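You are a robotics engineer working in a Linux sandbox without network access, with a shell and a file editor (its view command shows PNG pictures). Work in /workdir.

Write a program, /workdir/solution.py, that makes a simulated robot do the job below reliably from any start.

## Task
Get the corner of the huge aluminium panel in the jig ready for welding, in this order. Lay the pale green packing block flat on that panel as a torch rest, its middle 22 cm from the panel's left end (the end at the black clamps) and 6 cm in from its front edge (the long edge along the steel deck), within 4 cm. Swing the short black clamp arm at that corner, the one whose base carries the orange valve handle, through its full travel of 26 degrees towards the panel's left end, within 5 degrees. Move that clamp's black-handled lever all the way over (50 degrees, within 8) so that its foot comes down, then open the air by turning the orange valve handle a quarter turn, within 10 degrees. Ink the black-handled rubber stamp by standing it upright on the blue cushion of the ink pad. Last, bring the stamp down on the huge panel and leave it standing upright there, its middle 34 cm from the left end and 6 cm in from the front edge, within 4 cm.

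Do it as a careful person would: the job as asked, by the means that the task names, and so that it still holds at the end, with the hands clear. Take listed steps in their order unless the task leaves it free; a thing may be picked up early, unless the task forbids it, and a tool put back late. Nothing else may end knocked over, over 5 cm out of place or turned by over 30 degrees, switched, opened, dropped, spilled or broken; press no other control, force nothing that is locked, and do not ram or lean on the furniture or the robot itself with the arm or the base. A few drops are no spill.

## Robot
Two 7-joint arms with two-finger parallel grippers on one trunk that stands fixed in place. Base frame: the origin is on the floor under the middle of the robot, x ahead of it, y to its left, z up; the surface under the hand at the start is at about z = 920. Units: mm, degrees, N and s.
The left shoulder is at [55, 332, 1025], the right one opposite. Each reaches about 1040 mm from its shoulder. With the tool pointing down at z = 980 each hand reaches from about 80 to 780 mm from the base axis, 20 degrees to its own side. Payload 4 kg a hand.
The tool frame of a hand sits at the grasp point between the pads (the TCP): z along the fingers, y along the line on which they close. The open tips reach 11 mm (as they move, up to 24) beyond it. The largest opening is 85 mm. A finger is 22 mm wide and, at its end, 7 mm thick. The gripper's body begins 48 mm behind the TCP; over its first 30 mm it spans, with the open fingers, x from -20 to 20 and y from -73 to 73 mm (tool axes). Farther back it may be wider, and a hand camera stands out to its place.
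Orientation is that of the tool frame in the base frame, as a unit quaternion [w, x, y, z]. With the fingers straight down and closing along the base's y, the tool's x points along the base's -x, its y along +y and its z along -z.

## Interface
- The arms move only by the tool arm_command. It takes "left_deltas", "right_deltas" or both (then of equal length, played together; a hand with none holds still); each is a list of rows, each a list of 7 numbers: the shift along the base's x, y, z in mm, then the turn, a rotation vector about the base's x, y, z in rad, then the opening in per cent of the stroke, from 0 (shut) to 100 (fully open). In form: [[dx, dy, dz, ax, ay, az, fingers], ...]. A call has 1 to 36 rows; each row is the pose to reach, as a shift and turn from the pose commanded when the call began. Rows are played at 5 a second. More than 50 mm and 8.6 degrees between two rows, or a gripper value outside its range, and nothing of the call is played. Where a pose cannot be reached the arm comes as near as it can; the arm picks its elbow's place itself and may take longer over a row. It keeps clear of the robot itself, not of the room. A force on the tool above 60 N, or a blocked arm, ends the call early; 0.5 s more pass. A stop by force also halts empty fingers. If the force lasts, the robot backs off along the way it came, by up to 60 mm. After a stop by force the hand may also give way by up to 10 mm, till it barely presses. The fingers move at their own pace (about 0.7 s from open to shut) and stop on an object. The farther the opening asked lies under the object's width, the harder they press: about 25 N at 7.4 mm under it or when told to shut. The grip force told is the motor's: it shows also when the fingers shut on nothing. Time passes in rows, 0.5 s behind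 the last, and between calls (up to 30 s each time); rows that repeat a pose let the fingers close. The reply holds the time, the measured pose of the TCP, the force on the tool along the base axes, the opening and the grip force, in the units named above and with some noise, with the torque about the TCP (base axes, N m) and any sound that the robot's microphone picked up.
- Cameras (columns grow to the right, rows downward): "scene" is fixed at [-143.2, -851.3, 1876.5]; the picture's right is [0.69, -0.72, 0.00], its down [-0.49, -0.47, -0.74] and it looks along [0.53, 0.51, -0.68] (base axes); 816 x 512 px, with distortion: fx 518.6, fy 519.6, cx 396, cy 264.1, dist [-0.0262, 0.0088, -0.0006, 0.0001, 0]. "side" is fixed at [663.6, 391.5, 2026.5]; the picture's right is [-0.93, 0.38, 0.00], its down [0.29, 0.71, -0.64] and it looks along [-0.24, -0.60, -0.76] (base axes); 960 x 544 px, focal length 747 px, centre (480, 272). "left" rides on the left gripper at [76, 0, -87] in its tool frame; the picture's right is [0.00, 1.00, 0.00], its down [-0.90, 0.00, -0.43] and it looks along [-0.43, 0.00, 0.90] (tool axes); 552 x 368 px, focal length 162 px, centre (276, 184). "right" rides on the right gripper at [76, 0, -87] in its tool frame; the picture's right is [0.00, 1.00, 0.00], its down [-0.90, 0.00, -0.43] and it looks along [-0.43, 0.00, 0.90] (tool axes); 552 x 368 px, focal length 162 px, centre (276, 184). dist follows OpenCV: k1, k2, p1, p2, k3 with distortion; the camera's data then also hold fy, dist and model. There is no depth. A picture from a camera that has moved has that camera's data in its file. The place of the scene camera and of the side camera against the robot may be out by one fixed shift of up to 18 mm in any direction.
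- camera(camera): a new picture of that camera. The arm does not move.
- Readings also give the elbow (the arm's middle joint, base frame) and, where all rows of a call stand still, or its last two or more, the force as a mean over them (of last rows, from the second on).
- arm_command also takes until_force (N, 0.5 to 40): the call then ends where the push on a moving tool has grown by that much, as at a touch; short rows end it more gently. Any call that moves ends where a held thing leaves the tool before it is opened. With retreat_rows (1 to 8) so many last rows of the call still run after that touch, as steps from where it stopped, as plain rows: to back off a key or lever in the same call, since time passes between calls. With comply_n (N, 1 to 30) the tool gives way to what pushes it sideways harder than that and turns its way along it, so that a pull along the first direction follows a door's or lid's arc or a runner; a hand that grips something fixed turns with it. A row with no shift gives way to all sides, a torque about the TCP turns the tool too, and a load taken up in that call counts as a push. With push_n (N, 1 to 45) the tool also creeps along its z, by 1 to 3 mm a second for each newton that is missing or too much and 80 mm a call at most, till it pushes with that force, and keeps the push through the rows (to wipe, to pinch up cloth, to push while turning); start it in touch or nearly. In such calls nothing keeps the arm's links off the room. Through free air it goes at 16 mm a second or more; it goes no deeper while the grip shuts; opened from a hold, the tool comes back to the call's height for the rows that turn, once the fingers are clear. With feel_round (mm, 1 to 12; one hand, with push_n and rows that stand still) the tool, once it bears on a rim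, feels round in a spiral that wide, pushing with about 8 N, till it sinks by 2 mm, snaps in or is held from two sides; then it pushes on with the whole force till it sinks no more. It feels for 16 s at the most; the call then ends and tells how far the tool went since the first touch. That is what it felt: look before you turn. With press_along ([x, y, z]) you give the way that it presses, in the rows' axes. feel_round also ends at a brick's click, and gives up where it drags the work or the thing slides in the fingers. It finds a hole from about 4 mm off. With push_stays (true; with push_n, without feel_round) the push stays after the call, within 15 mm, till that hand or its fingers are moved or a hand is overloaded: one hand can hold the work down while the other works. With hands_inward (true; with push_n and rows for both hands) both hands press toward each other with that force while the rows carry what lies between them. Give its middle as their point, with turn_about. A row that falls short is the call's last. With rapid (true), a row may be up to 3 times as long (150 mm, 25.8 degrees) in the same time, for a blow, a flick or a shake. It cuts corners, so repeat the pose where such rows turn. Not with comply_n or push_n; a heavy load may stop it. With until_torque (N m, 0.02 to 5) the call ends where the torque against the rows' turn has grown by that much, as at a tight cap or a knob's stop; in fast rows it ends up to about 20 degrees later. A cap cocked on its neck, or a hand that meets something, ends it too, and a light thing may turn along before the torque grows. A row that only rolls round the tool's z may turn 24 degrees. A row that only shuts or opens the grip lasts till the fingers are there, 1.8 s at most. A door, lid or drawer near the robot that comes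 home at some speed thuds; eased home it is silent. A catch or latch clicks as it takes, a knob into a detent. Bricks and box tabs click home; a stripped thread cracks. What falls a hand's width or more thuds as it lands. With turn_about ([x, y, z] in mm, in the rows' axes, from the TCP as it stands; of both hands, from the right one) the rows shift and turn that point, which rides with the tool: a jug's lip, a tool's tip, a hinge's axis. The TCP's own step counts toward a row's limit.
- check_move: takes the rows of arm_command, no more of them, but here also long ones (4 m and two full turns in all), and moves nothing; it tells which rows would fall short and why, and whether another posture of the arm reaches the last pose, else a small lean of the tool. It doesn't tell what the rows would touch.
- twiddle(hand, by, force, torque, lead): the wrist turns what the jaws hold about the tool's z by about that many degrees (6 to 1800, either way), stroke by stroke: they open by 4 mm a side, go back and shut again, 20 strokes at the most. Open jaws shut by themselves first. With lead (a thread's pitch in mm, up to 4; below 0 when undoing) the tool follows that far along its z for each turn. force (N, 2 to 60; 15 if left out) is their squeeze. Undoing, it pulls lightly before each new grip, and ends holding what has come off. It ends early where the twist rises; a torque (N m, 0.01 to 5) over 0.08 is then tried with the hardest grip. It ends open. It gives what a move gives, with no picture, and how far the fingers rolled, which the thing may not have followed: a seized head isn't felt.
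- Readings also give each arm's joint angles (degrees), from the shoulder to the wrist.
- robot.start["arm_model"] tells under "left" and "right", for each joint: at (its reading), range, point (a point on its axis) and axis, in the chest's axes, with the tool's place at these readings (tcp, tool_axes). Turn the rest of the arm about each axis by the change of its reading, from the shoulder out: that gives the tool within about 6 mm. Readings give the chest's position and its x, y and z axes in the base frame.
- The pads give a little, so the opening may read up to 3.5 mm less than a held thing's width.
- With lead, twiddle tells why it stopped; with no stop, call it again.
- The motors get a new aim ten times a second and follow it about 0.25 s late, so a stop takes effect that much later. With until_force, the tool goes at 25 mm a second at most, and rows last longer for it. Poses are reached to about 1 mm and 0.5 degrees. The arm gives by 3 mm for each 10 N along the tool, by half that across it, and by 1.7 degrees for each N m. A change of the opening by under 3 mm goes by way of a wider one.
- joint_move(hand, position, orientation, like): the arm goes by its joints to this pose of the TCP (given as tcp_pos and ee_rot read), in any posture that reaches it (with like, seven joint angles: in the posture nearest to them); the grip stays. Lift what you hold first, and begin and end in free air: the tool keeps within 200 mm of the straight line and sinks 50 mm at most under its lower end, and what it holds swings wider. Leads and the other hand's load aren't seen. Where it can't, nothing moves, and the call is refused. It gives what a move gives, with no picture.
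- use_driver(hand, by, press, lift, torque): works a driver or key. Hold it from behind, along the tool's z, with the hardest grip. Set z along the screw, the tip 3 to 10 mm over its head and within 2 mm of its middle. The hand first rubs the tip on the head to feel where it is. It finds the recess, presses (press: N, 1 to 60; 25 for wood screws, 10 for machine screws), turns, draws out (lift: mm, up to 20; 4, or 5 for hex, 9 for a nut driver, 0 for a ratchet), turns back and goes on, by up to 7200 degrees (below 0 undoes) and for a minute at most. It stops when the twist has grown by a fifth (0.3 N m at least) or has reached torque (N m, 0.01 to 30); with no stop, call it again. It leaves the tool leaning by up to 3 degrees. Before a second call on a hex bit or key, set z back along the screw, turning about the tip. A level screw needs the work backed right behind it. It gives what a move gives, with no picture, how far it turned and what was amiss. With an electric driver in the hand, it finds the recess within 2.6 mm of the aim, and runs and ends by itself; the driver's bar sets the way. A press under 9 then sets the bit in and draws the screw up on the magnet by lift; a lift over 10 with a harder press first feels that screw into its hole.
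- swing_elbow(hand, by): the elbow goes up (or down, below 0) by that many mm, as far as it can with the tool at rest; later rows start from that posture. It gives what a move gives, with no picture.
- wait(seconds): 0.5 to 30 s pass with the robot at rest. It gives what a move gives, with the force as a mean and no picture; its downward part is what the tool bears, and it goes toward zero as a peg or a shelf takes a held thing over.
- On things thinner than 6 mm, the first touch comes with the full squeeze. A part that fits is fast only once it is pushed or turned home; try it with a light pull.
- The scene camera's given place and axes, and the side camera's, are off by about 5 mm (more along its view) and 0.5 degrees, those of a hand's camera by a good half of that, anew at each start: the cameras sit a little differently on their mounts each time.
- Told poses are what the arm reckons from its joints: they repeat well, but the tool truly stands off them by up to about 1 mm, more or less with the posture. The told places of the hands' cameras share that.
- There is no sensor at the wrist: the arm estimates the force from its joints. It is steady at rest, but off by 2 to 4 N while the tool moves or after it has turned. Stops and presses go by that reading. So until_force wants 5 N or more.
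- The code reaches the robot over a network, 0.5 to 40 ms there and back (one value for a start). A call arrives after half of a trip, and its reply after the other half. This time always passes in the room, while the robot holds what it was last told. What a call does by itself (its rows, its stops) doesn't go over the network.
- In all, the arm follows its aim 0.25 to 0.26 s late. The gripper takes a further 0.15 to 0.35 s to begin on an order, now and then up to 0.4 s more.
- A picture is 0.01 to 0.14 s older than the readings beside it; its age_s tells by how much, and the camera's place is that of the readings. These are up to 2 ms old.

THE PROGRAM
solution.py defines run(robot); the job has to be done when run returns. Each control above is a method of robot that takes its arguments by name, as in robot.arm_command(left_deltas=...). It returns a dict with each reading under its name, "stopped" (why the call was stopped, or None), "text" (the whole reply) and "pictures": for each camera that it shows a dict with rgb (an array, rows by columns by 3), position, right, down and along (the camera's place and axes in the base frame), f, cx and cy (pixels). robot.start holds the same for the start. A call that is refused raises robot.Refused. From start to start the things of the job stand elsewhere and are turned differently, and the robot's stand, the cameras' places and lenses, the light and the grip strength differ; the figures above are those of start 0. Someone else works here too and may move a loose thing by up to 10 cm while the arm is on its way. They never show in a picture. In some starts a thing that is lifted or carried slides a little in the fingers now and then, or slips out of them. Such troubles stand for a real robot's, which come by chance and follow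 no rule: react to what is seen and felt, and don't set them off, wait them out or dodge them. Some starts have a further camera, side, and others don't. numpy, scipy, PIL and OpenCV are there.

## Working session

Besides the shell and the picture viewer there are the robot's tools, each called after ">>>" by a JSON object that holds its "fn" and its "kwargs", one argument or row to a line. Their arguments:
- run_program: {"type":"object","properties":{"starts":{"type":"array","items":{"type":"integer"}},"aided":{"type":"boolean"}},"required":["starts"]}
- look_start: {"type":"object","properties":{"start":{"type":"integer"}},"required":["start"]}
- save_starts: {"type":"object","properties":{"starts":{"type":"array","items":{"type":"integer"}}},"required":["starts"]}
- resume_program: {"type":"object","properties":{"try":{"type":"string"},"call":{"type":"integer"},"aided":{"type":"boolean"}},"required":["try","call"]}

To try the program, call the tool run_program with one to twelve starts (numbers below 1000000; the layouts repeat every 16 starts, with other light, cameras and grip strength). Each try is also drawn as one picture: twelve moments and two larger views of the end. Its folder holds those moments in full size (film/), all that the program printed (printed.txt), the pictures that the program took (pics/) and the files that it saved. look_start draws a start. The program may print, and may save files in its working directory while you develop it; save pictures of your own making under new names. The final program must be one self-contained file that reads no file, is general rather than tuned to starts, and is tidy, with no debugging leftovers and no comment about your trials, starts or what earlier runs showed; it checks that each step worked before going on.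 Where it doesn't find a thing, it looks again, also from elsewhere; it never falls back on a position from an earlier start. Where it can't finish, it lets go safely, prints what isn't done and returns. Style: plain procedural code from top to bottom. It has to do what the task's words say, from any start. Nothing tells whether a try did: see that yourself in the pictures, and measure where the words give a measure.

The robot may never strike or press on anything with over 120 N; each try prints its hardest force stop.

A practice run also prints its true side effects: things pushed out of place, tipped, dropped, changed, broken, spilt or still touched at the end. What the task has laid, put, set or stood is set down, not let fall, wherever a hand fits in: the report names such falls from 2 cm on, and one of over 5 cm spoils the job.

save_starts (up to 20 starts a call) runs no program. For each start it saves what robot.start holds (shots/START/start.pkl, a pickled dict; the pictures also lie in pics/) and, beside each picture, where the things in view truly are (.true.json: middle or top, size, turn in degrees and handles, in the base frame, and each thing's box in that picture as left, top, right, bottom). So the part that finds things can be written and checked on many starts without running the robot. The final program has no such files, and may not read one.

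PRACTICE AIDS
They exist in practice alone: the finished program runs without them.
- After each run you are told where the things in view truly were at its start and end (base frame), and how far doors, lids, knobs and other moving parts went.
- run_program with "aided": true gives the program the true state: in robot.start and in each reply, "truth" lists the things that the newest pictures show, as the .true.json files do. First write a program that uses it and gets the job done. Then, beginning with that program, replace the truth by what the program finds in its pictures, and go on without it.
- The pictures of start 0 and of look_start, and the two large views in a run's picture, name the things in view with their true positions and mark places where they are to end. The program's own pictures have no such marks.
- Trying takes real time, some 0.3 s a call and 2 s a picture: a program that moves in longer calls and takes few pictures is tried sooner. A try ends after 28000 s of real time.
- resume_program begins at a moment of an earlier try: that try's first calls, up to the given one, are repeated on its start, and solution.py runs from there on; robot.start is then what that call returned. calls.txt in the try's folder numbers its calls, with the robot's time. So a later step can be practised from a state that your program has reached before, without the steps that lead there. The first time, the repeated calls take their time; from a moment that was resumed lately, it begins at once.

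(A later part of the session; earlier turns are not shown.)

View /tmp/v.png

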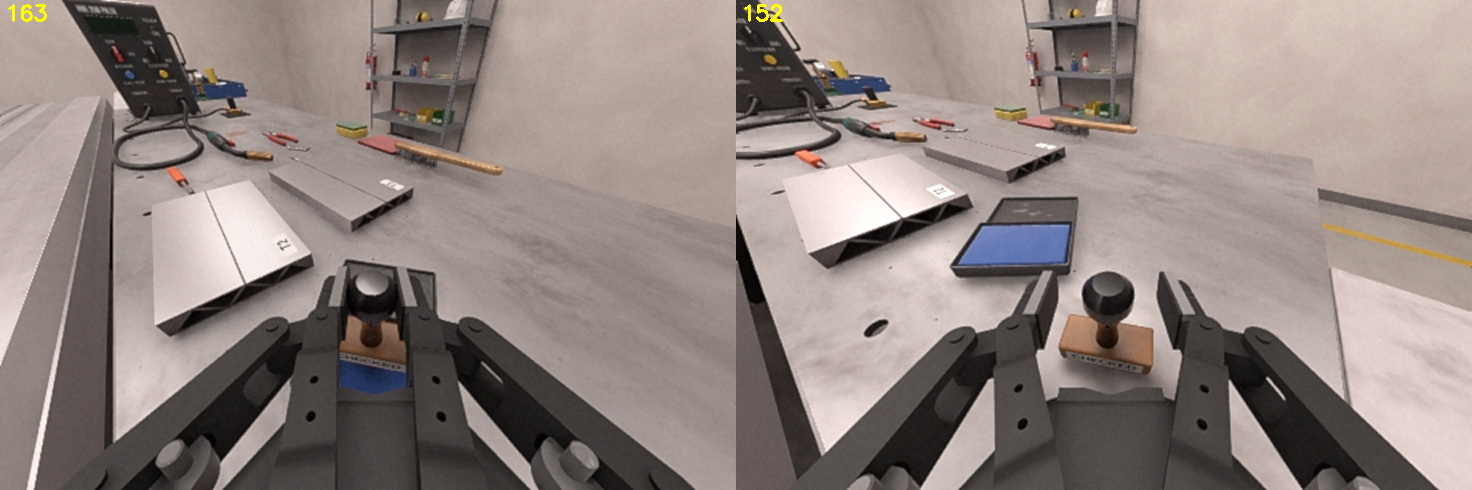

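```bash
cd /workdir && wc -l src/all.py && sed -n 1,420p src/all.py
```

```text
1132 src/all.py
"""Gets the panel's corner ready for welding: block, clamp arm, lever, valve, ink, stamp.

The jig is located in the pictures, and one arm then does all the steps. Every motion is
planned against a simple model of the arm and the jig, and every step is checked by feel
and with the hand's camera. Lengths are in mm; poses are 4 x 4 matrices in the base frame.
"""
from itertools import product
from types import SimpleNamespace

import cv2
import numpy as np
from scipy.ndimage import map_coordinates
from scipy.spatial.transform import Rotation

X, Y, Z = np.eye(3)

# The jig's own frame: origin on the floor under the short clamp's pillar, x towards the
# panel, y towards the long clamp. A bar is (one end, other end, width, height), and may
# add the radius of its upright edges.
DECK_Z = 920                      # top of the deck and of the beam
STRIP_Z = 943                     # top of the panel along its front edge
CARRY_Z = STRIP_Z + 15            # underside of a thing that is carried
PANEL_FRONT, PANEL_LEFT = 225, 0  # x of the panel's front edge, y of its left end
DECK_MIDDLE = (-30, -420, DECK_Z)  # of its part beside the clamp
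DECK_FRONT = (90, -340, DECK_Z)    # a place on it that the hand gets at from any side
WORK_AREA = ((-330, 450), (-820, -150))  # x and y between which loose things are looked for
BLOCK_GOAL = (PANEL_FRONT + 60, PANEL_LEFT - 220, STRIP_Z)
STAMP_GOAL = (PANEL_FRONT + 60, PANEL_LEFT - 340, STRIP_Z)
SURFACE_BARS = [
    ((-3000, 0, 720), (3000, 0, 720), 6000, 400),       # the level of deck and beam
    ((225, -1540, 903), (2300, -1540, 903), 2910, 80),  # the panel's raised parts
]
FIXED_BARS = [
    ((-45, -2000, 915), (-45, -695, 915), 390, 56),     # test pieces on the deck
    ((-405, -1250, 925), (-405, -570, 925), 120, 76),   # brush and pads on the deck
    ((0, -135, 920), (0, 305, 920), 200, 44),           # base plate
    ((0, -108, 970), (0, 270, 970), 178, 100),          # base
    ((-47, 0, 1100), (47, 0, 1100), 94, 190, 47),       # short clamp's pillar
    ((-80, -80, 1100), (-10, -30, 1100), 36, 190),      # its hoses
    ((-90, 19, 1066), (-60, 19, 1066), 32, 112),        # valve body
    ((9, 121, 1100), (9, 215, 1100), 94, 190, 47),      # long clamp's pillar
    ((2, 160, 1110), (2, 330, 1110), 126, 200),         # its hoses
    ((9, 168, 1065), (9, 940, 1065), 86, 170),          # long clamp's arm
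    ((9, 535, 1200), (9, 800, 1200), 130, 160),         # its cylinder
    ((45, 755, 1240), (45, 815, 1240), 28, 166),        # its lever
]
# Lines that run through black and through light parts of the jig.
DARK_LINES = [((x, -90, 1000), (x, 250, 1000)) for x in (-70, 70)] + [
    ((-70, -90, 950), (70, -90, 950)), ((0, 0, 1030), (0, 0, 1160)), ((9, 168, 1030), (9, 168, 1160)),
    ((9, 230, 1110), (9, 880, 1110)), ((60, -33, 1110), (240, -131, 1110))]
LIGHT_LINES = [((x, -250, 920), (x, 900, 920)) for x in (-125, 160)] + [
    ((-120, -170, 920), (160, -170, 920)), ((-300, -400, 920), (150, -400, 920)),
    ((290, -250, 943), (290, -650, 943)), ((-80, 350, 920), (-80, 900, 920))]
# Sharp edges of the jig, each with the direction of its lighter side.
JIG_EDGES = [
    ((-100, -138, 920), (100, -138, 920), -Y), ((-88, -109, 932), (88, -109, 932), -Y),
    ((-100, -138, 920), (-100, 305, 920), -X), ((100, -138, 920), (100, 305, 920), X),
    ((-145, -300, 920), (-145, 100, 920), X), ((185, -700, 920), (185, -100, 920), -X),
    ((230, -700, 943), (230, -100, 943), X), ((-400, -302, 920), (-145, -302, 920), -Y),
    ((-145, -303, 920), (185, -303, 920), -Y), ((-145, -299, 920), (185, -299, 920), Y)]
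# The short clamp arm, in its own frame: x along the arm from the pillar.
ARM_HEADING = -28.6
ARM_PUSH_POINTS = [(262, -50, 1108), (292, -50, 1098)]
ARM_BARS = [
    ((0, 0, 1132), (137, 0, 1132), 102, 204),           # cheeks
    ((120, 0, 1198), (200, 0, 1155), 86, 62),           # piston rod and links
    ((130, 0, 1096), (276, 0, 1096), 96, 102),          # body and nose
    ((262, 0, 1138), (324, 0, 1072), 84, 38),           # tip of the nose
    ((-18, 0, 1265), (131, 0, 1217), 66, 78),           # air cylinder
    ((35, 45, 1220), (100, 45, 1220), 60, 150),         # its hoses
    ((244, 0, 1022), (320, 0, 1022), 76, 72),           # foot
]
# The lever, in its own frame: origin on its axle, axes as the arm's while it is up.
LEVER_PIVOT = (199.5, -35.8, 1163)
KNOB_NECK, KNOB_BALL = (41, 0, 61), (59, 0, 103)
LEVER_BARS = [((5, 0, 5), KNOB_NECK, 12, 12), (KNOB_NECK, KNOB_BALL, 17, 17), ((49, 0, 80), (63, 0, 115), 25, 25)]
# The valve handle, in its own frame: origin on its spindle, x along the handle.
VALVE_PIVOT = (-74, 19, 1112)
VALVE_BARS = [((0, 0, 0), (66, 0, 0), 19, 9)]

# How each moving part is worked: its travel and how far to feel for its end stop (degrees), the straight
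# way in to it, the opening on that way and while moving it, its handle's width, the push that it may take.
PARTS = {
    "arm": SimpleNamespace(travel=26, beyond=4, way_in=45, opening=0, gap=0, width=0, push=22),
    "lever": SimpleNamespace(travel=50, beyond=7, way_in=55, opening=50, gap=0, width=24, push=18),
    "valve": SimpleNamespace(travel=90, beyond=12, way_in=35, opening=42, gap=22, width=19, push=15),
}

# Loose things, each in its own frame: origin in the middle of its underside, x along it. The bars
# enclose it. The slabs (length, width, bottom, top) are its coloured body, the labels are slabs
# that may hide some of it, the balls (height, radius) are its black handle. A rest is a way to lie:
# (pose, degrees after which it looks alike, likelihood).
UPRIGHT = (np.eye(4), 180, 1.0)
TOPPLED = (np.array([(1, 0, 0, 0), (0, 0, -1, 0), (0, 1, 0, 12), (0, 0, 0, 1)]), 360, 0.9)
THINGS = {
    "pad": SimpleNamespace(
        colour="blue", rests=[UPRIGHT], bars=[((-55, 0, 8), (55, 0, 8), 216, 16)],
        slabs=[(102, 64, 12, 14)], labels=[], balls=[]),
    "block": SimpleNamespace(
        colour="green", rests=[UPRIGHT], bars=[((-36, 0, 8), (36, 0, 8), 40, 16)],
        slabs=[(71, 39, 0, 4), (68, 34, 4, 10), (65, 29, 10, 16)], labels=[], balls=[]),
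    "stamp": SimpleNamespace(
        colour="wood", rests=[UPRIGHT, TOPPLED],
        bars=[((-31, 0, 11), (31, 0, 11), 28, 22), ((-17, 0, 50), (17, 0, 50), 34, 56)],
        slabs=[(61, 25, 2, 18)], labels=[(56, 26, 1, 17)], balls=[(23, 6), (34, 6), (46, 8), (61, 14)]),
}
BLOCK_TOP, STAMP_KNOB, CUSHION_TOP = 16, 60, 14  # heights above the underside
NARROWEST_HOLD = 24                              # at a smaller opening, block or stamp has slipped out
# Hue, its spread and saturation.
COLOURS = {"green": (153, 25, 0.16), "wood": (28, 9, 0.45), "blue": (222, 12, 0.45), "orange": (12, 7, 0.6)}

# The robot: its mast and head as bars, its hand as balls (x, y, z, radius) in the tool frame.
TRUNK_BARS = [((-87, 0, 1100), (-23, 0, 1100), 64, 800), ((-125, 0, 1545), (75, 0, 1545), 230, 170)]
HAND_BALLS = [(0, 0, z, 42) for z in (-110, -140, -175, -210, -245, -280)] + [
    (0, -22, -72, 26), (0, 22, -72, 26), (0, -48, -88, 23), (0, 48, -88, 23),
    (-42, 0, -95, 20), (-42, 0, -118, 20), (80, 0, -98, 28), (55, 0, -120, 18),
    (60, -28, -162, 28), (60, 28, -162, 28)]
CAMERA_MOUNT = (76, 0, -87)
# The forearm as balls: share of the way from elbow to wrist, offset along the elbow's axis, radius.
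FOREARM_BALLS = [(0, -15, 50), (0, 35, 50), (0.15, 25, 50), (0.3, 15, 49)] + [
    (share, 0, 47) for share in (0.44, 0.54, 0.64, 0.74, 0.85)]
FULL_GAP = 85.0
LEAST_ROOM, PLENTY_OF_ROOM = 5, 25
BLOCKED = 2000                    # cost of a motion that can't be made


# ---------------------------------------------------------------- geometry

def unit(v):
    return v / np.linalg.norm(v, axis=-1, keepdims=True)


def shift(steps):
    poses = np.tile(np.eye(4), np.shape(steps)[:-1] + (1, 1))
    poses[..., :3, 3] = steps
    return poses


def spin(vectors):
    poses = shift(np.zeros(np.shape(vectors)))
    matrices = Rotation.from_rotvec(np.reshape(vectors, (-1, 3))).as_matrix()
    poses[..., :3, :3] = matrices.reshape(np.shape(vectors) + (3,))
    return poses


def turn(axis, degrees):
    return spin(np.multiply.outer(np.radians(degrees), axis))


def apply(poses, points):
    """Points (n, 3) carried by one pose or by an array of poses."""
    return np.asarray(points) @ np.swapaxes(poses[..., :3, :3], -1, -2) + poses[..., None, :3, 3]


def place(pose, point):
    return pose[:3, :3] @ point + pose[:3, 3]


def heading(poses):
    return np.degrees(np.arctan2(poses[..., 1, 0], poses[..., 0, 0]))


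def wrap(angle, period=360):
    return (angle + period / 2) % period - period / 2


def difference(a, b):
    """Shift and rotation vector, in base axes, from the poses a to the poses b."""
    matrices = b[..., :3, :3] @ np.swapaxes(a[..., :3, :3], -1, -2)
    vectors = Rotation.from_matrix(matrices.reshape(-1, 3, 3)).as_rotvec()
    return b[..., :3, 3] - a[..., :3, 3], vectors.reshape(matrices.shape[:-1])


def moved(poses, steps, vectors):
    """Poses after a shift and a rotation, both in base axes."""
    origins = poses[..., :3, 3]
    return shift(origins + steps) @ spin(vectors) @ shift(-origins) @ poses


def between(a, b, shares):
    steps, vectors = difference(a, b)
    shares = np.asarray(shares)[..., None]
    return moved(a, shares * steps, shares * vectors)


def apart(a, b, radius=230):
    """Length of the way between poses; a turn counts as the arc that it makes at that radius."""
    steps, vectors = difference(a, b)
    return np.hypot(np.linalg.norm(steps, axis=-1), radius * np.linalg.norm(vectors, axis=-1))


def subdivided(path, longest):
    """The poses of a path after its first, with more between them where a leg is too long."""
    return np.concatenate([between(a, b, np.linspace(0, 1, int(apart(a, b, 60) / longest) + 2)[1:])
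                           for a, b in zip(path, path[1:])])


# ---------------------------------------------------------------- model of the room

def hinge_pose(cell, part, angle=None):
    """Frame of a moving part, that many degrees into its travel (default: as last seen)."""
    angle = cell.angles[part] if angle is None else angle
    if part == "arm":
        return cell.jig @ turn(Z, ARM_HEADING + angle)
    if part == "lever":
        return hinge_pose(cell, "arm") @ shift(LEVER_PIVOT) @ turn(Y, angle)
    return cell.jig @ shift(VALVE_PIVOT) @ turn(Z, 90 + angle)


def box_of(pose, one_end, other_end, width, height, radius=0):
    """A bar as (middle, axes, half sizes, radius of its upright edges) in the base frame."""
    a, b = apply(pose, [one_end, other_end])
    along = unit(b - a)
    across = unit(np.cross(pose[:3, 2], along))
    axes = np.column_stack([along, across, np.cross(along, across)])
    return (a + b) / 2, axes, np.array([np.linalg.norm(b - a), width, height]) / 2, radius


def obstacles(cell, without=(), **angles):
    """Boxes round all that the arm must miss, with moving parts at the given angles."""
    state = SimpleNamespace(jig=cell.jig, angles={**cell.angles, **angles})
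    groups = {"surfaces": (cell.jig, SURFACE_BARS), "fixed": (cell.jig, FIXED_BARS),
              "arm": (hinge_pose(state, "arm"), ARM_BARS),
              "lever": (hinge_pose(state, "lever"), LEVER_BARS),
              "valve": (hinge_pose(state, "valve"), VALVE_BARS),
              "robot": (np.eye(4), TRUNK_BARS + idle_arm_bars(cell))}
    groups.update({name: (pose, THINGS[name].bars) for name, pose in cell.things.items()})
    return [box_of(pose, *bar) for name, (pose, bars) in groups.items() if name not in without for bar in bars]


def stage_of(cell, gap, held=(), touched=(), **angles):
    """The opening at some point of a motion, and what the hand and the fingers must miss there."""
    return SimpleNamespace(gap=gap, boxes=obstacles(cell, held, **angles),
                           finger_boxes=obstacles(cell, held + touched, **angles))


def idle_arm_bars(cell):
    hand = "left" if cell.hand == "right" else "right"
    tool, points, _ = forward(cell.arms[hand], joints(cell, hand)[None])
    shoulder, elbow, wrist = points[0, [1, 3, 5]]
    return [(shoulder, elbow, 150, 150), (elbow, wrist, 150, 150),
            (place(tool[0], -370 * Z), place(tool[0], 30 * Z), 200, 200)]


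def clearance(balls, boxes):
    """Least distance of balls (..., n, 4) from boxes with slightly rounded edges."""
    flat = np.ascontiguousarray(balls.reshape(-1, 4).T, dtype=np.float32)
    least = np.full(flat.shape[1], np.inf, np.float32)
    for middle, axes, half, radius in boxes:
        rounding = min(10.0, float(half.min()))
        corner = max(radius - rounding, 0)
        out = np.abs(np.float32(axes.T) @ flat[:3] - np.float32(middle @ axes)[:, None])
        out = np.maximum(out - np.float32(half - rounding - (corner, corner, 0))[:, None], 0) ** 2
        aside = np.maximum(np.sqrt(out[0] + out[1]) - corner, 0) ** 2
        least = np.minimum(least, np.sqrt(aside + out[2]) - rounding)
    return (least - flat[3]).reshape(balls.shape[:-1]).min(-1)


# ---------------------------------------------------------------- model of the arm

def read_arm(start, hand):
    model = start["arm_model"][hand]
    chest = shift(start["chest position"])
    chest[:3, :3] = np.transpose(start["chest axes"])
    tool = shift(model["tcp"])
    tool[:3, :3] = Rotation.from_matrix(np.transpose(model["tool_axes"])).as_matrix()
    low, high = np.radians(model["range"]).T
    return SimpleNamespace(at=np.radians(model["at"]), low=low, high=high, tool=chest @ tool,
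                           points=apply(chest, model["point"]),
                           axes=unit(np.array(model["axis"]) @ chest[:3, :3].T))


def forward(arm, q):
    """Tool poses, joint points and joint axes for the postures q (n, 7)."""
    pose = np.tile(np.eye(4), (len(q), 1, 1))
    points, axes = np.zeros((2, len(q), 7, 3))
    for j, (point, axis) in enumerate(zip(arm.points, arm.axes)):
        points[:, j] = pose[:, :3, :3] @ point + pose[:, :3, 3]
        axes[:, j] = pose[:, :3, :3] @ axis
        twist = np.zeros((4, 4))
        twist[:3] = np.column_stack([np.cross(np.eye(3), axis), np.cross(point, axis)])
        angle = (q[:, j] - arm.at[j])[:, None, None]
        pose = pose @ (np.eye(4) + np.sin(angle) * twist + (1 - np.cos(angle)) * (twist @ twist))
    return pose @ arm.tool, points, axes


def inverse(arm, targets, q, twists):
    """Postures that the arm takes from q for target poses close by, and which of them got there.
    The twists, where they aren't nan, are angles for the upper arm's own joint, which swings the elbow."""
    steering = np.outer(np.isfinite(twists), (0, 0, 0.1, 0, 0, 0, 0))
    for _ in range(3):
        tool, points, axes = forward(arm, q)
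        steps, vectors = difference(tool, targets)
        error = np.column_stack([steps / 300, vectors, steering[:, 2] * np.nan_to_num(twists - q[:, 2])])
        jacobian = np.dstack([np.cross(axes, tool[:, None, :3, 3] - points) / 300, axes, steering])
        square = np.swapaxes(jacobian, 1, 2) @ jacobian + 2e-4 * np.eye(7)
        change = (jacobian @ np.linalg.solve(square, error[..., None]))[..., 0]
        q = q + change / np.maximum(1, np.abs(change).max(1, keepdims=True) / 0.6)
    return q, np.linalg.norm(error[:, :6], axis=1) < 0.005


def tip_reach(gap):
    """How far the fingertips stand beyond the TCP at this opening."""
    return 24.4 - 13.4 * (max(gap - 10, 0) / 75) ** 2.2


def carried_balls(poses, balls):
    balls = np.array(balls, float)
    middles = apply(poses, balls[:, :3])
    return np.concatenate([middles, np.broadcast_to(balls[:, 3:], middles.shape[:-1] + (1,))], -1)


def finger_balls(gap):
    shape = [(x, 4, back, 7) for x, back in product((-5, 5), (5, 18, 31))] + [(0, 9, 46, 15), (0, 17, 62, 20)]
    return [(x, side * (gap / 2 + out), tip_reach(gap) - back, radius)
            for side in (-1, 1) for x, out, back, radius in shape]


def hand_room(poses, stage):
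    """Clearance of the hand and of the fingers, as (..., 2)."""
    return np.stack([clearance(carried_balls(poses, HAND_BALLS), stage.boxes),
                     clearance(carried_balls(poses, finger_balls(stage.gap)), stage.finger_boxes) + 3], -1)


def arm_room(arm, q, stage):
    """Clearance of the arm's links, and on a like scale the travel left to its joints, as (n, 2)."""
    tool, points, axes = forward(arm, q)
    shoulder, elbow, wrist = points[:, 1], points[:, 3], points[:, 5]
    links = [(shoulder + s * (elbow - shoulder), 54) for s in (0.3, 0.45, 0.6, 0.73, 0.86)]
    links += [(elbow + s * (wrist - elbow) + out * axes[:, 3], radius) for s, out, radius in FOREARM_BALLS]
    links += [(wrist + out * axes[:, 5], 45) for out in (-20, 20)]
    balls = np.stack([np.column_stack([p, np.full(len(q), radius)]) for p, radius in links], 1)
    hand = apply(tool, [(0, 0, 0), (30, 0, -110)])
    own = np.linalg.norm(points[:, :3, None] - hand[:, None], axis=-1).min((1, 2)) - 150
    left = np.degrees(np.minimum(q - arm.low, arm.high - q)) * (1, 2, 1, 1.2, 1, 2, 1.2)
    return np.column_stack([0.6 * np.minimum(clearance(balls, stage.boxes), own), left.min(1)])


# ---------------------------------------------------------------- planning

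def grips(rolls, pitches, tip_gap=None):
    """Tool poses that come down a frame's z onto its origin, rolled about z and pitched about
    the closing line. With tip_gap the fingertips' lowest edge is at the origin, else the pads."""
    roll, pitch = np.transpose(list(product(rolls, pitches)))
    contact = 6 * Z if tip_gap is None else tip_reach(tip_gap) * Z - np.outer(11 * np.sign(pitch), X)
    return turn(Z, roll) @ turn(Y, 180 + pitch) @ shift(-contact)


def lean(poses):
    """Degrees by which tool poses lean from pointing straight down."""
    return np.degrees(np.arccos(np.clip(-poses[..., 2, 2], -1, 1)))


def tightness(rooms):
    """Cost of having only so much room: none with plenty, prohibitive below the least."""
    lack = np.maximum(PLENTY_OF_ROOM - rooms, 0) / (PLENTY_OF_ROOM - LEAST_ROOM)
    return (30 * lack ** 2 + BLOCKED * lack * (lack > 1)).sum(-1)


def bowed_routes(here, goals, bows, rolls):
    """Smooth ways from here to each goal pose. Each has three bows, a shift and a turn apiece,
    along it, and may add a full roll of the tool in order to go round the other way."""
    s = np.linspace(0, 1, 25)[1:]
    weights = np.column_stack([4 * s * (1 - s) ** 3, 6 * s ** 2 * (1 - s) ** 2, 4 * s ** 3 * (1 - s)])
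    offsets = weights @ bows * np.minimum(apart(here, goals) / 250, 1)[:, None, None]
    routes = moved(between(here, goals[:, None], s), 200 * offsets[..., :3], 0.3 * offsets[..., 3:])
    return routes @ turn(Z, np.outer(rolls, s))


def rate_motions(cell, routes, twists, air, paths, stages):
    """Costs of going along each route, to end it with that twist of the upper arm, and of then
    following its path; and the postures on the way."""
    arm, here = cell.arms[cell.hand], tool_pose(cell)
    postures = [np.tile(joints(cell), (len(routes), 1))]
    # A route keeps extra room, except where it leaves a tight place or enters one.
    doubt = cell.doubt * np.array([1, 1, 0.6, 0])
    room_now = np.append(hand_room(here, air), arm_room(arm, postures[0][:1], air)) - doubt
    leaving = 0.15 * apart(here, routes)[..., None] + np.minimum(room_now - LEAST_ROOM - 2, 0)
    entering = 0.15 * apart(routes, routes[:, -1:])[..., None]
    extra = doubt + np.minimum(np.minimum(leaving, entering), (12, 12, 6, 0))
    rooms, stages = [], [air] * routes.shape[1] + stages
    twisting = [*np.linspace(postures[0][:, 2], twists, routes.shape[1] + 1)[1:]] + [twists + np.nan] * paths.shape[1]
    for poses, twist, stage in zip(np.hstack([routes, paths]).swapaxes(0, 1), twisting, stages):
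        q, reached = inverse(arm, poses, postures[-1], twist)
        postures.append(q)
        rooms.append(np.minimum(arm_room(arm, q, stage), np.where(reached, np.inf, 0)[:, None]))
    on_route, on_path = np.split(np.stack(rooms, 1), [routes.shape[1]], 1)
    route_costs, path_costs = (tight.max(1) + 2 * tight.mean(1) for tight in (
        tightness(np.dstack([hand_room(routes, air), on_route]) - extra), tightness(on_path)))
    route_costs += 0.02 * apart(routes[:, :-1], routes[:, 1:]).sum(1) + 25 * np.isfinite(twists)
    return route_costs, path_costs + (postures[-1][:, ::2] ** 2).sum(1), np.stack(postures[1:], 1)


def choose_motion(cell, paths, costs, stages, held=()):
    """Picks, from the tool paths (n, k, 4, 4) with their k stages, the best that the arm can get
    to and follow. Returns the route to its start, the postures on the way and the path, or None."""
    arm, random = cell.arms[cell.hand], cell.random
    wrists = apply(paths @ np.linalg.inv(arm.tool), arm.points[[5]])
    span = np.linalg.norm(arm.points[[3, 5]] - arm.points[[1, 3]], axis=1).sum()
    costs = costs + BLOCKED * (np.linalg.norm(wrists - arm.points[1], axis=-1).max((1, 2)) > span)
    for k, stage in enumerate(stages):
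        costs[costs < BLOCKED] += tightness(hand_room(paths[costs < BLOCKED, k], stage))
    order = np.argsort(costs)[:np.sum(costs < BLOCKED)]
    if not len(order):
        return None

    # Each round keeps ten motions, the best in all and those best on their path, and adds variations of them.
    count, air = 150, stage_of(cell, finger_gap(cell), held)
    index, rolls, bows = np.full(count, order[0]), np.zeros(count), np.zeros((count, 3, 6))
    twists, varied = np.full(count, np.nan), np.arange(count) >= 10
    for round_number in range(60):
        chances = (0.3, 0.3, 0.2) if round_number else (1, 1, 0)
        redrawn = varied & (random.random((count, 3)) < chances).T
        index = np.where(redrawn[0], order[((len(order) + 1) ** random.random(count)).astype(int) - 1], index)
        rolls = np.where(redrawn[1], random.choice((0, 0, 360, -360), count), rolls)
        twists = np.where(redrawn[2], random.choice((np.nan, -1.6, -0.8, 0, 0.8, 1.6), count), twists)
        spread = varied * random.random(count) ** 2
        bows += random.normal(size=bows.shape) * spread[:, None, None]
        twists += random.normal(size=count) * spread * 0.4
        routes = bowed_routes(tool_pose(cell), paths[index, 0], bows, rolls)
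```

```bash
cd /workdir && sed -n 420,800p src/all.py
```

```text
        routes = bowed_routes(tool_pose(cell), paths[index, 0], bows, rolls)
        route_costs, path_costs, postures = rate_motions(cell, routes, twists, air, paths[index], stages)
        total = route_costs + path_costs + costs[index]
        parents = np.tile([*np.argsort(total)[:6], *np.argsort(total - 0.98 * route_costs)[:4]], count // 10)
        index, rolls, twists, bows = (x[parents] for x in (index, rolls, twists, bows))
        hopeless = round_number > 15 and path_costs.min() > 3 * BLOCKED
        if hopeless or total.min() < costs.min() + 10 + 6 * round_number:
            break
    cell.debug = (round_number, round(costs.min()), round(costs[index[0]]), round(total.min()), twists[0].round(2))
    if total.min() >= BLOCKED:
        return None
    return SimpleNamespace(route=routes[parents[0]], postures=postures[parents[0]], path=paths[index[0]],
                           steers_elbow=np.isfinite(twists[0]))


# ---------------------------------------------------------------- moving

def joints(cell, hand=None):
    return np.radians(cell.readings[f"{hand or cell.hand}_joint angles"])


def finger_gap(cell):
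    return cell.readings[f"{cell.hand}_finger_gap"]


def tool_force(cell):
    return np.array(cell.readings[f"{cell.hand}_wrist_force"])


def tool_pose(cell):
    pose = shift(cell.readings[f"{cell.hand}_tcp_pos"])
    pose[:3, :3] = Rotation.from_quat(np.roll(cell.readings[f"{cell.hand}_ee_rot"], -1)).as_matrix()
    return pose


def play(cell, poses, gap, **options):
    """Plays tool poses as rows. Returns why the robot stopped early, or None."""
    for first in range(0, len(poses), 36):
        steps, vectors = difference(tool_pose(cell), np.array(poses[first:first + 36]))
        rows = np.column_stack([steps, vectors, np.full(len(steps), np.clip(100 * gap / FULL_GAP, 0, 100))])
        cell.readings.update(cell.robot.arm_command(**{f"{cell.hand}_deltas": rows.tolist()}, **options))
        if cell.readings["stopped"]:
            break
    return cell.readings["stopped"]


def glide(cell, path, gap, speed=100, **options):
    """Moves the tool through the poses of path at about that many mm a second, easing in and out."""
    path = np.array([tool_pose(cell), *path])
    marks = np.concatenate([[0], np.cumsum(apart(path[:-1], path[1:]) + 1e-6)])
    shares = np.linspace(0, 1, int(marks[-1] / speed * 5) + 3)[1:]
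    shares -= 0.4 * np.sin(2 * np.pi * shares) / (2 * np.pi)
    spots = np.interp(shares * marks[-1], marks, np.arange(len(path)))
    legs = np.minimum(spots.astype(int), len(path) - 2)
    return play(cell, between(path[legs], path[legs + 1], spots - legs), gap, **options)


def set_fingers(cell, gap):
    if abs(finger_gap(cell) - gap) > 1:
        play(cell, [tool_pose(cell)] * 5, gap)


def take_posture(cell, pose, posture):
    """Moves the arm by its joints to a pose close by. Returns why the robot stopped early, or None."""
    cell.readings.update(cell.robot.joint_move(
        hand=cell.hand, position=pose[:3, 3].tolist(), like=np.degrees(posture).tolist(),
        orientation=np.roll(Rotation.from_matrix(pose[:3, :3]).as_quat(), 1).tolist()))
    return cell.readings["stopped"]


def reach(cell, paths, costs, stages):
    """Takes the empty hand to the start of the best of these paths. Returns that path, or None."""
    for _ in range(6):
        motion = choose_motion(cell, paths, costs, stages)
        if motion is None:
            return None
        route, postures = motion.route, motion.postures
        parts = 8 if motion.steers_elbow else 1 + int(apart(route[:-1], route[1:]).sum() / 250)
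        for part in np.array_split(np.arange(len(route)), parts):
            if motion.steers_elbow:
                stopped = take_posture(cell, route[part[-1]], postures[part[-1]])
            else:
                stopped = glide(cell, route[part], finger_gap(cell), 120)
            if stopped or np.abs(joints(cell) - postures[part[-1]]).max() > 0.2:
                break
        else:
            set_fingers(cell, stages[0].gap)
            return motion.path
    return None


# ---------------------------------------------------------------- seeing

def prepare(camera, data):
    """A picture with its colour cast and brightness evened out, and its camera's geometry."""
    rgb = cv2.GaussianBlur(np.float32(data["rgb"]), (0, 0), 0.7)
    grey = rgb.mean(2)
    low, high = np.percentile(grey, (50, 85))
    white = np.median(rgb[(grey >= low) & (grey <= high)], 0) + 1
    hue, saturation, value = cv2.split(cv2.cvtColor(rgb / white, cv2.COLOR_RGB2HSV))
    lens = np.array([[data["f"], 0, data["cx"] - 0.5], [0, data.get("fy") or data["f"], data["cy"] - 0.5], Z])
    down, right = (np.indices(grey.shape) - lens[[1, 0], 2, None, None]) / data["f"]
    own_fingers = (camera in ("left", "right")) & (down > 0.08) & (np.abs(right) < 0.6 + down)
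    return SimpleNamespace(
        hue=hue, saturation=saturation, value=value, open_view=~own_fingers, lens=lens,
        distortion=np.zeros(5) if data.get("dist") is None else np.array(data["dist"], float),
        position=np.array(data["position"], float), axes=np.array([data["right"], data["down"], data["along"]]))


def look(cell, camera=None):
    camera = camera or cell.hand
    picture = prepare(camera, cell.robot.camera(camera=camera)["pictures"][camera])
    picture.position += cell.mount_errors[camera] @ picture.axes
    return picture


def ramp(values, low, high):
    return np.clip((values - low) / (high - low), 0, 1)


def coloured(picture, colour):
    """For each pixel, from 0 to 1, how clearly it has that colour."""
    hue, spread, saturation = COLOURS[colour]
    return (ramp(np.abs(wrap(picture.hue - hue)), 1.5 * spread, spread) * ramp(picture.value, 0.12, 0.25)
            * ramp(picture.saturation, 0.3 * saturation, 0.7 * saturation))


def sample(picture, layer, points, outside=0):
    """Values of a layer of the picture where it shows the points (..., 3)."""
    x, y, depth = np.moveaxis((points - picture.position) @ picture.axes.T, -1, 0)
    x, y = np.where(depth > 10, np.array([x, y]) / np.maximum(depth, 10), 3).clip(-3, 3)
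    k1, k2, p1, p2, k3 = picture.distortion
    r2 = np.minimum(x * x + y * y, 2)
    scale = 1 + r2 * (k1 + r2 * (k2 + r2 * k3)) + 2 * (p1 * y + p2 * x)
    (fx, _, cx), (_, fy, cy) = picture.lens[:2]
    pixels = [cy + fy * (scale * y + p1 * r2), cx + fx * (scale * x + p2 * r2)]
    return map_coordinates(np.float32(layer), pixels, order=1, cval=outside)


def rays(picture, pixels):
    """Directions, in the base frame, in which the pixels (n, 2) look."""
    flat = cv2.undistortPoints(np.float64(pixels).reshape(-1, 1, 2), picture.lens, picture.distortion)
    return unit(np.column_stack([flat[:, 0], np.ones(len(flat))]) @ picture.axes)


def points_on(lines, spacing):
    return np.concatenate([np.linspace(a, b, int(np.linalg.norm(np.subtract(a, b)) / spacing) + 2) for a, b in lines])


def mount_error(picture, earlier, tool):
    """How far a hand's camera sits off its stated place, in its own axes, judged by the open
    fingertips against the lighter background of two of its pictures."""
    shade, outlines, error = np.log(np.maximum(picture.value, earlier.value) + 0.1), [], np.zeros(3)
    for margin in (-1, 1):
        x, inner, outer, z = 10 + margin, FULL_GAP / 2 - margin, FULL_GAP / 2 + 7 + margin, 10 + margin
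        corners = np.array([(x, outer, -4), (x, outer, z), (x, inner, z), (-x, inner, z), (-x, inner, -22)])
        outline = np.vstack(np.linspace(corners[:-1], corners[1:], 10))
        outlines.append(apply(tool, np.vstack([outline, outline * (1, -1, 1)])))
    for step in (1, 0.2):
        errors = error + step * np.array(list(product(range(-10, 11), repeat=3)))
        inside, outside = (sample(picture, shade, points - (errors @ picture.axes)[:, None]) for points in outlines)
        contrast = np.tanh(outside - inside).clip(0).mean(1)
        error = errors[np.argmax(contrast - errors ** 2 @ (1e-3, 1e-3, 3e-4))]
    return error


def best_nearby(score, poses, step, steps, turns=(0,)):
    """The pose that scores best on a level grid round the given poses, and its score."""
    grid = [(step * i, step * j, 0) for i, j in product(range(-steps, steps + 1), repeat=2)]
    trials = moved(np.reshape(poses, (-1, 1, 1, 4, 4)), np.array(grid)[:, None], np.outer(np.radians(turns), Z))
    trials = trials.reshape(-1, 4, 4)
    scores = np.concatenate([score(some) for some in np.array_split(trials, len(trials) // 1000 + 1)])
    return trials[scores.argmax()], scores.max()


def main_heading(pictures):
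    """The heading, to within quarter turns, that most level straight edges in the pictures have."""
    normals = [np.zeros((0, 3))]
    for picture in pictures:
        lines = cv2.createLineSegmentDetector().detect(np.uint8(np.clip(180 * picture.value, 0, 255)))[0]
        if lines is not None:
            ends = lines.reshape(-1, 2, 2)
            columns, rows = ends.mean(1).astype(int).T
            normals.append(np.cross(rays(picture, ends[:, 0]), rays(picture, ends[:, 1]))[picture.open_view[rows, columns]]
                           * picture.lens[0, 0])
    normals = np.concatenate(normals)
    trials = np.arange(-45, 45, 0.05)
    misses = wrap(np.degrees(np.arctan2(normals[:, 1], normals[:, 0])) - trials[:, None], 90)
    return trials[np.argmax(np.exp(-misses ** 2) @ np.abs(normals[:, 2]) ** 1.5)]


def jig_roughly(pictures):
    """The jig's frame from where the pictures show its black clamps on light ground, and a score."""
    dark, light = points_on(DARK_LINES, 50), points_on(LIGHT_LINES, 100)
    handle = [np.add(VALVE_PIVOT, 40 * Y)]
    layers = [((ramp(p.value, 0.75, 0.45) - 0.5) * p.open_view,
               cv2.blur(cv2.dilate(coloured(p, "orange"), np.ones((13, 13))), (13, 13))) for p in pictures]

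    def score(poses):
        return sum(sample(p, darkness, apply(poses, dark)).mean(1) - sample(p, darkness, apply(poses, light)).mean(1)
                   + 0.3 * sample(p, orange, apply(poses, handle))[:, 0] for p, (darkness, orange) in zip(pictures, layers))

    pose, _ = best_nearby(score, turn(Z, main_heading(pictures)), 30, 30, (0, 90, 180, 270))
    return best_nearby(score, pose, 5, 10)


def jig_exactly(picture, rough):
    """The jig's frame from the edges of beam, panel and clamp base in a close picture, and a score."""
    shade = np.log(picture.value + 0.1)
    darker = np.concatenate([points_on([line], 12) - 2 * towards for *line, towards in JIG_EDGES])
    lighter = np.concatenate([points_on([line], 12) + 2 * towards for *line, towards in JIG_EDGES])
    crosswise = darker[:, 0] == lighter[:, 0]

    def score(poses):
        a, b = (sample(picture, np.where(picture.open_view, shade, np.nan), apply(poses, side), np.nan)
                for side in (darker, lighter))
        contrast = np.nan_to_num(np.tanh(3 * (b - a)))
        return np.sqrt(contrast[:, crosswise].sum(1).clip(0) * contrast[:, ~crosswise].sum(1).clip(0))

    pose = rough @ turn(Z, np.clip(wrap(main_heading([picture]) - heading(rough), 90), -2, 2))
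    pose, _ = best_nearby(score, pose, 2, 30)
    return best_nearby(score, pose, 0.5, 4)


def seen_from(frame, point):
    return place(np.linalg.inv(frame), point)


def ground_height(cell, name, point):
    """Height of what a thing would rest on at that point."""
    if name != "pad" and "pad" in cell.things and np.all(np.abs(seen_from(cell.things["pad"], point)[:2]) < (55, 36)):
        return cell.things["pad"][2, 3] + CUSHION_TOP
    return STRIP_Z if seen_from(cell.jig, point)[0] > PANEL_FRONT else DECK_Z


def silhouettes(kind, poses, eye, directions):
    """For each pose of a thing and each line of sight, whether that meets the thing at all,
    its coloured body clear of any label, and its black handle."""
    axes = np.float32(poses[:, :3, :3].transpose(2, 0, 1))
    eye = np.float32((axes * (eye - poses[:, :3, 3])).sum(2, keepdims=True))
    directions = axes @ np.float32(directions.T) + 1e-9
    depths = []
    for length, width, bottom, top in kind.slabs + kind.labels:
        a, b = ((np.float32(corner)[:, None, None] - eye) / directions
                for corner in ((-length / 2, -width / 2, bottom), (length / 2, width / 2, top)))
        near, far = np.minimum(a, b).max(0), np.maximum(a, b).min(0)
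        depths.append(np.where(near < far, near, np.inf))
    body, label = (np.min(some, 0, initial=np.inf) for some in np.split(np.array(depths), [len(kind.slabs)]))
    handle = np.zeros(body.shape, bool)
    for height, radius in kind.balls:
        middle = np.float32(height * Z)[:, None, None] - eye
        handle |= (middle ** 2).sum(0) - (middle * directions).sum(0) ** 2 < radius ** 2
    return (body < np.inf) | handle, (body < label) & ~handle, handle


def fit_thing(kind, picture, colour, point, ground):
    """The pose near a point in which a thing overlaps best with what the picture shows, and that overlap."""
    ray = unit(point - picture.position)
    across = unit(np.cross(ray, picture.axes[1]))
    number = np.arange(1500)[:, None]
    disc = np.sqrt(number / 1500) * (np.cos(2.4 * number) * across + np.sin(2.4 * number) * np.cross(ray, across))
    points = point + 80 * disc
    directions = unit(points - picture.position)
    seen = sample(picture, colour, points)
    dark = sample(picture, ramp(picture.value, 0.6, 0.4), points, 0.7) * (1 - seen)
    # Black or wood may be a finger or the stamp in front of the thing, and hardly counts against a pose.
    absent = (1 - seen) * (1 - 0.8 * np.maximum(dark, sample(picture, coloured(picture, "wood"), points)))

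    def overlap(poses):
        whole, body, handle = silhouettes(kind, poses, picture.position, directions)
        return (whole @ seen + handle @ dark / 2) / (1 + seen.sum() + body @ absent + handle @ (1 - seen) / 2)

    fits = []
    for rest, period, belief in kind.rests:
        pose, _ = best_nearby(overlap, shift([*point[:2], ground]) @ rest, 7, 4, range(0, period, 15))
        pose, _ = best_nearby(overlap, pose, 2.5, 3, range(-12, 13, 4))
        pose, score = best_nearby(overlap, pose, 0.8, 2, range(-3, 4))
        fits.append((pose, belief * score))
    fit_thing.debug = [round(float(f[1]), 2) for f in fits]
    return max(fits, key=lambda fit: fit[1])


def spot(cell, name, picture, least=0.6):
    """Notes where the picture shows a loose thing at rest. Tells whether it shows it that clearly."""
    colour = coloured(picture, THINGS[name].colour)
    _, _, sizes, middles = cv2.connectedComponentsWithStats(np.uint8(colour > 0.5))
    best, best_score = None, least
    for blob in 1 + np.argsort(-sizes[1:, cv2.CC_STAT_AREA])[:30]:
        ray, point = rays(picture, middles[blob])[0], place(cell.jig, DECK_MIDDLE)
        for _ in range(2):
            ground = ground_height(cell, name, point)
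            distance = (ground + 12 - picture.position[2]) / min(ray[2], -0.01)
            point = picture.position + distance * ray
        area = sizes[blob, cv2.CC_STAT_AREA] * (distance / picture.lens[0, 0]) ** 2
        if area > 60 and all(low < at < high for at, (low, high) in zip(seen_from(cell.jig, point), WORK_AREA)):
            pose, score = fit_thing(THINGS[name], picture, colour, point, ground)
            # A grazing view, or one past the fingers, deserves less trust.
            score *= ramp(-ray[2], 0, 0.6) * (0.85 + 0.15 * sample(picture, picture.open_view, point[None])[0])
            if score > best_score:
                best, best_score = pose, score
                cell.fit = score
    if best is not None:
        cell.things[name] = best
    return best is not None


def see(cell, name):
    """Looks for a thing with the hand's camera, and notes the others where they show clearly."""
    picture = look(cell)
    found = {other: spot(cell, other, picture, 0.6 if other == name else 0.78) for other in THINGS}
    return found[name]


def see_from_afar(cell, name):
    """Looks for a thing with the fixed cameras, which place it only roughly."""
    cameras = [camera for camera in ("scene", "side") if camera in cell.robot.start["pictures"]]
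    return any(spot(cell, name, look(cell, camera)) for camera in cameras)


def see_valve(cell):
    """Notes how far the hand's camera shows the orange handle turned, and shifts the jig's frame
    sideways to match it. Tells whether the handle is seen."""
    picture, shut = look(cell), hinge_pose(cell, "valve", 0)
    orange = coloured(picture, "orange")
    inside, outside = (np.array([(a, -y, 4), (b, -y, 4), (b, y, 4), (a, y, 4)])
                       for a, b, y in ((19, 63, 7), (14, 68, 11)))
    inside, outside = (points_on(zip(corners, np.roll(corners, 1, 0)), 3) for corners in (inside, outside))

    def score(poses):
        return (sample(picture, orange, apply(poses, inside)).mean(1)
                - sample(picture, orange, apply(poses, outside)).mean(1))

    pose, _ = best_nearby(score, shut, 2, 8, range(-12, 103, 3))
    pose, fit = best_nearby(score, pose, 0.5, 5, range(-4, 5))
    if fit > 0.5:
        cell.angles["valve"] = np.clip(wrap(heading(pose) - heading(shut)), 0, PARTS["valve"].travel)
        cell.jig = shift(-seen_from(pose, shut[:3, 3])[1] * pose[:3, 1]) @ cell.jig
    return fit > 0.5

# ---------------------------------------------------------------- finding

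def hover(cell, point, height=360):
    """Takes the hand's camera over a point, with the wide side of its picture along the panel's edge."""
    views = grips(range(0, 360, 15), range(-45, 46, 15))
    costs = 0.4 * lean(views) + 0.3 * np.abs(wrap(heading(views), 180))
    poses = shift(point) @ turn(Z, heading(cell.jig)) @ views @ shift(-height * Z - CAMERA_MOUNT)
    return reach(cell, poses[:, None], costs, [stage_of(cell, finger_gap(cell))]) is not None


def find_jig(cell):
    """Locates the jig, first roughly, then from close by, and picks the hand that is nearer the deck."""
    pictures = {camera: prepare(camera, data) for camera, data in cell.robot.start["pictures"].items()}
    for offset in ((0, 0, 0), (50, 30, 0), (-50, -40, 0), (80, -60, 0)):
        cell.jig, score = jig_roughly(pictures.values())
        if score > 0.6:
            point = place(cell.jig, np.add(DECK_MIDDLE, offset))
            cell.hand = "left" if point[1] > 0 else "right"
            for picture, name in product(pictures.values(), THINGS):
                spot(cell, name, picture, 0.7)
            hover(cell, point)
            cell.mount_errors[cell.hand] += mount_error(look(cell), pictures[cell.hand], tool_pose(cell))
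            cell.jig, score = jig_exactly(look(cell), cell.jig)
            if score > 20:
                cell.doubt = 0
                return True
        pictures = {camera: look(cell, camera) for camera in pictures}
    return False


def find(cell, name):
    """Locates a loose thing with the hand's camera, from other places if need be."""
    if see(cell, name):
        return True
    see_from_afar(cell, name)
    points = [cell.things[name][:3, 3]] if name in cell.things else []
    points += list(apply(cell.jig, np.add(DECK_MIDDLE, [(0, 0, 0), (-170, -100, 0), (220, 50, 0), (60, -150, 0)])))
    return any(hover(cell, point) and see(cell, name) for point in points)


# ---------------------------------------------------------------- carrying
```

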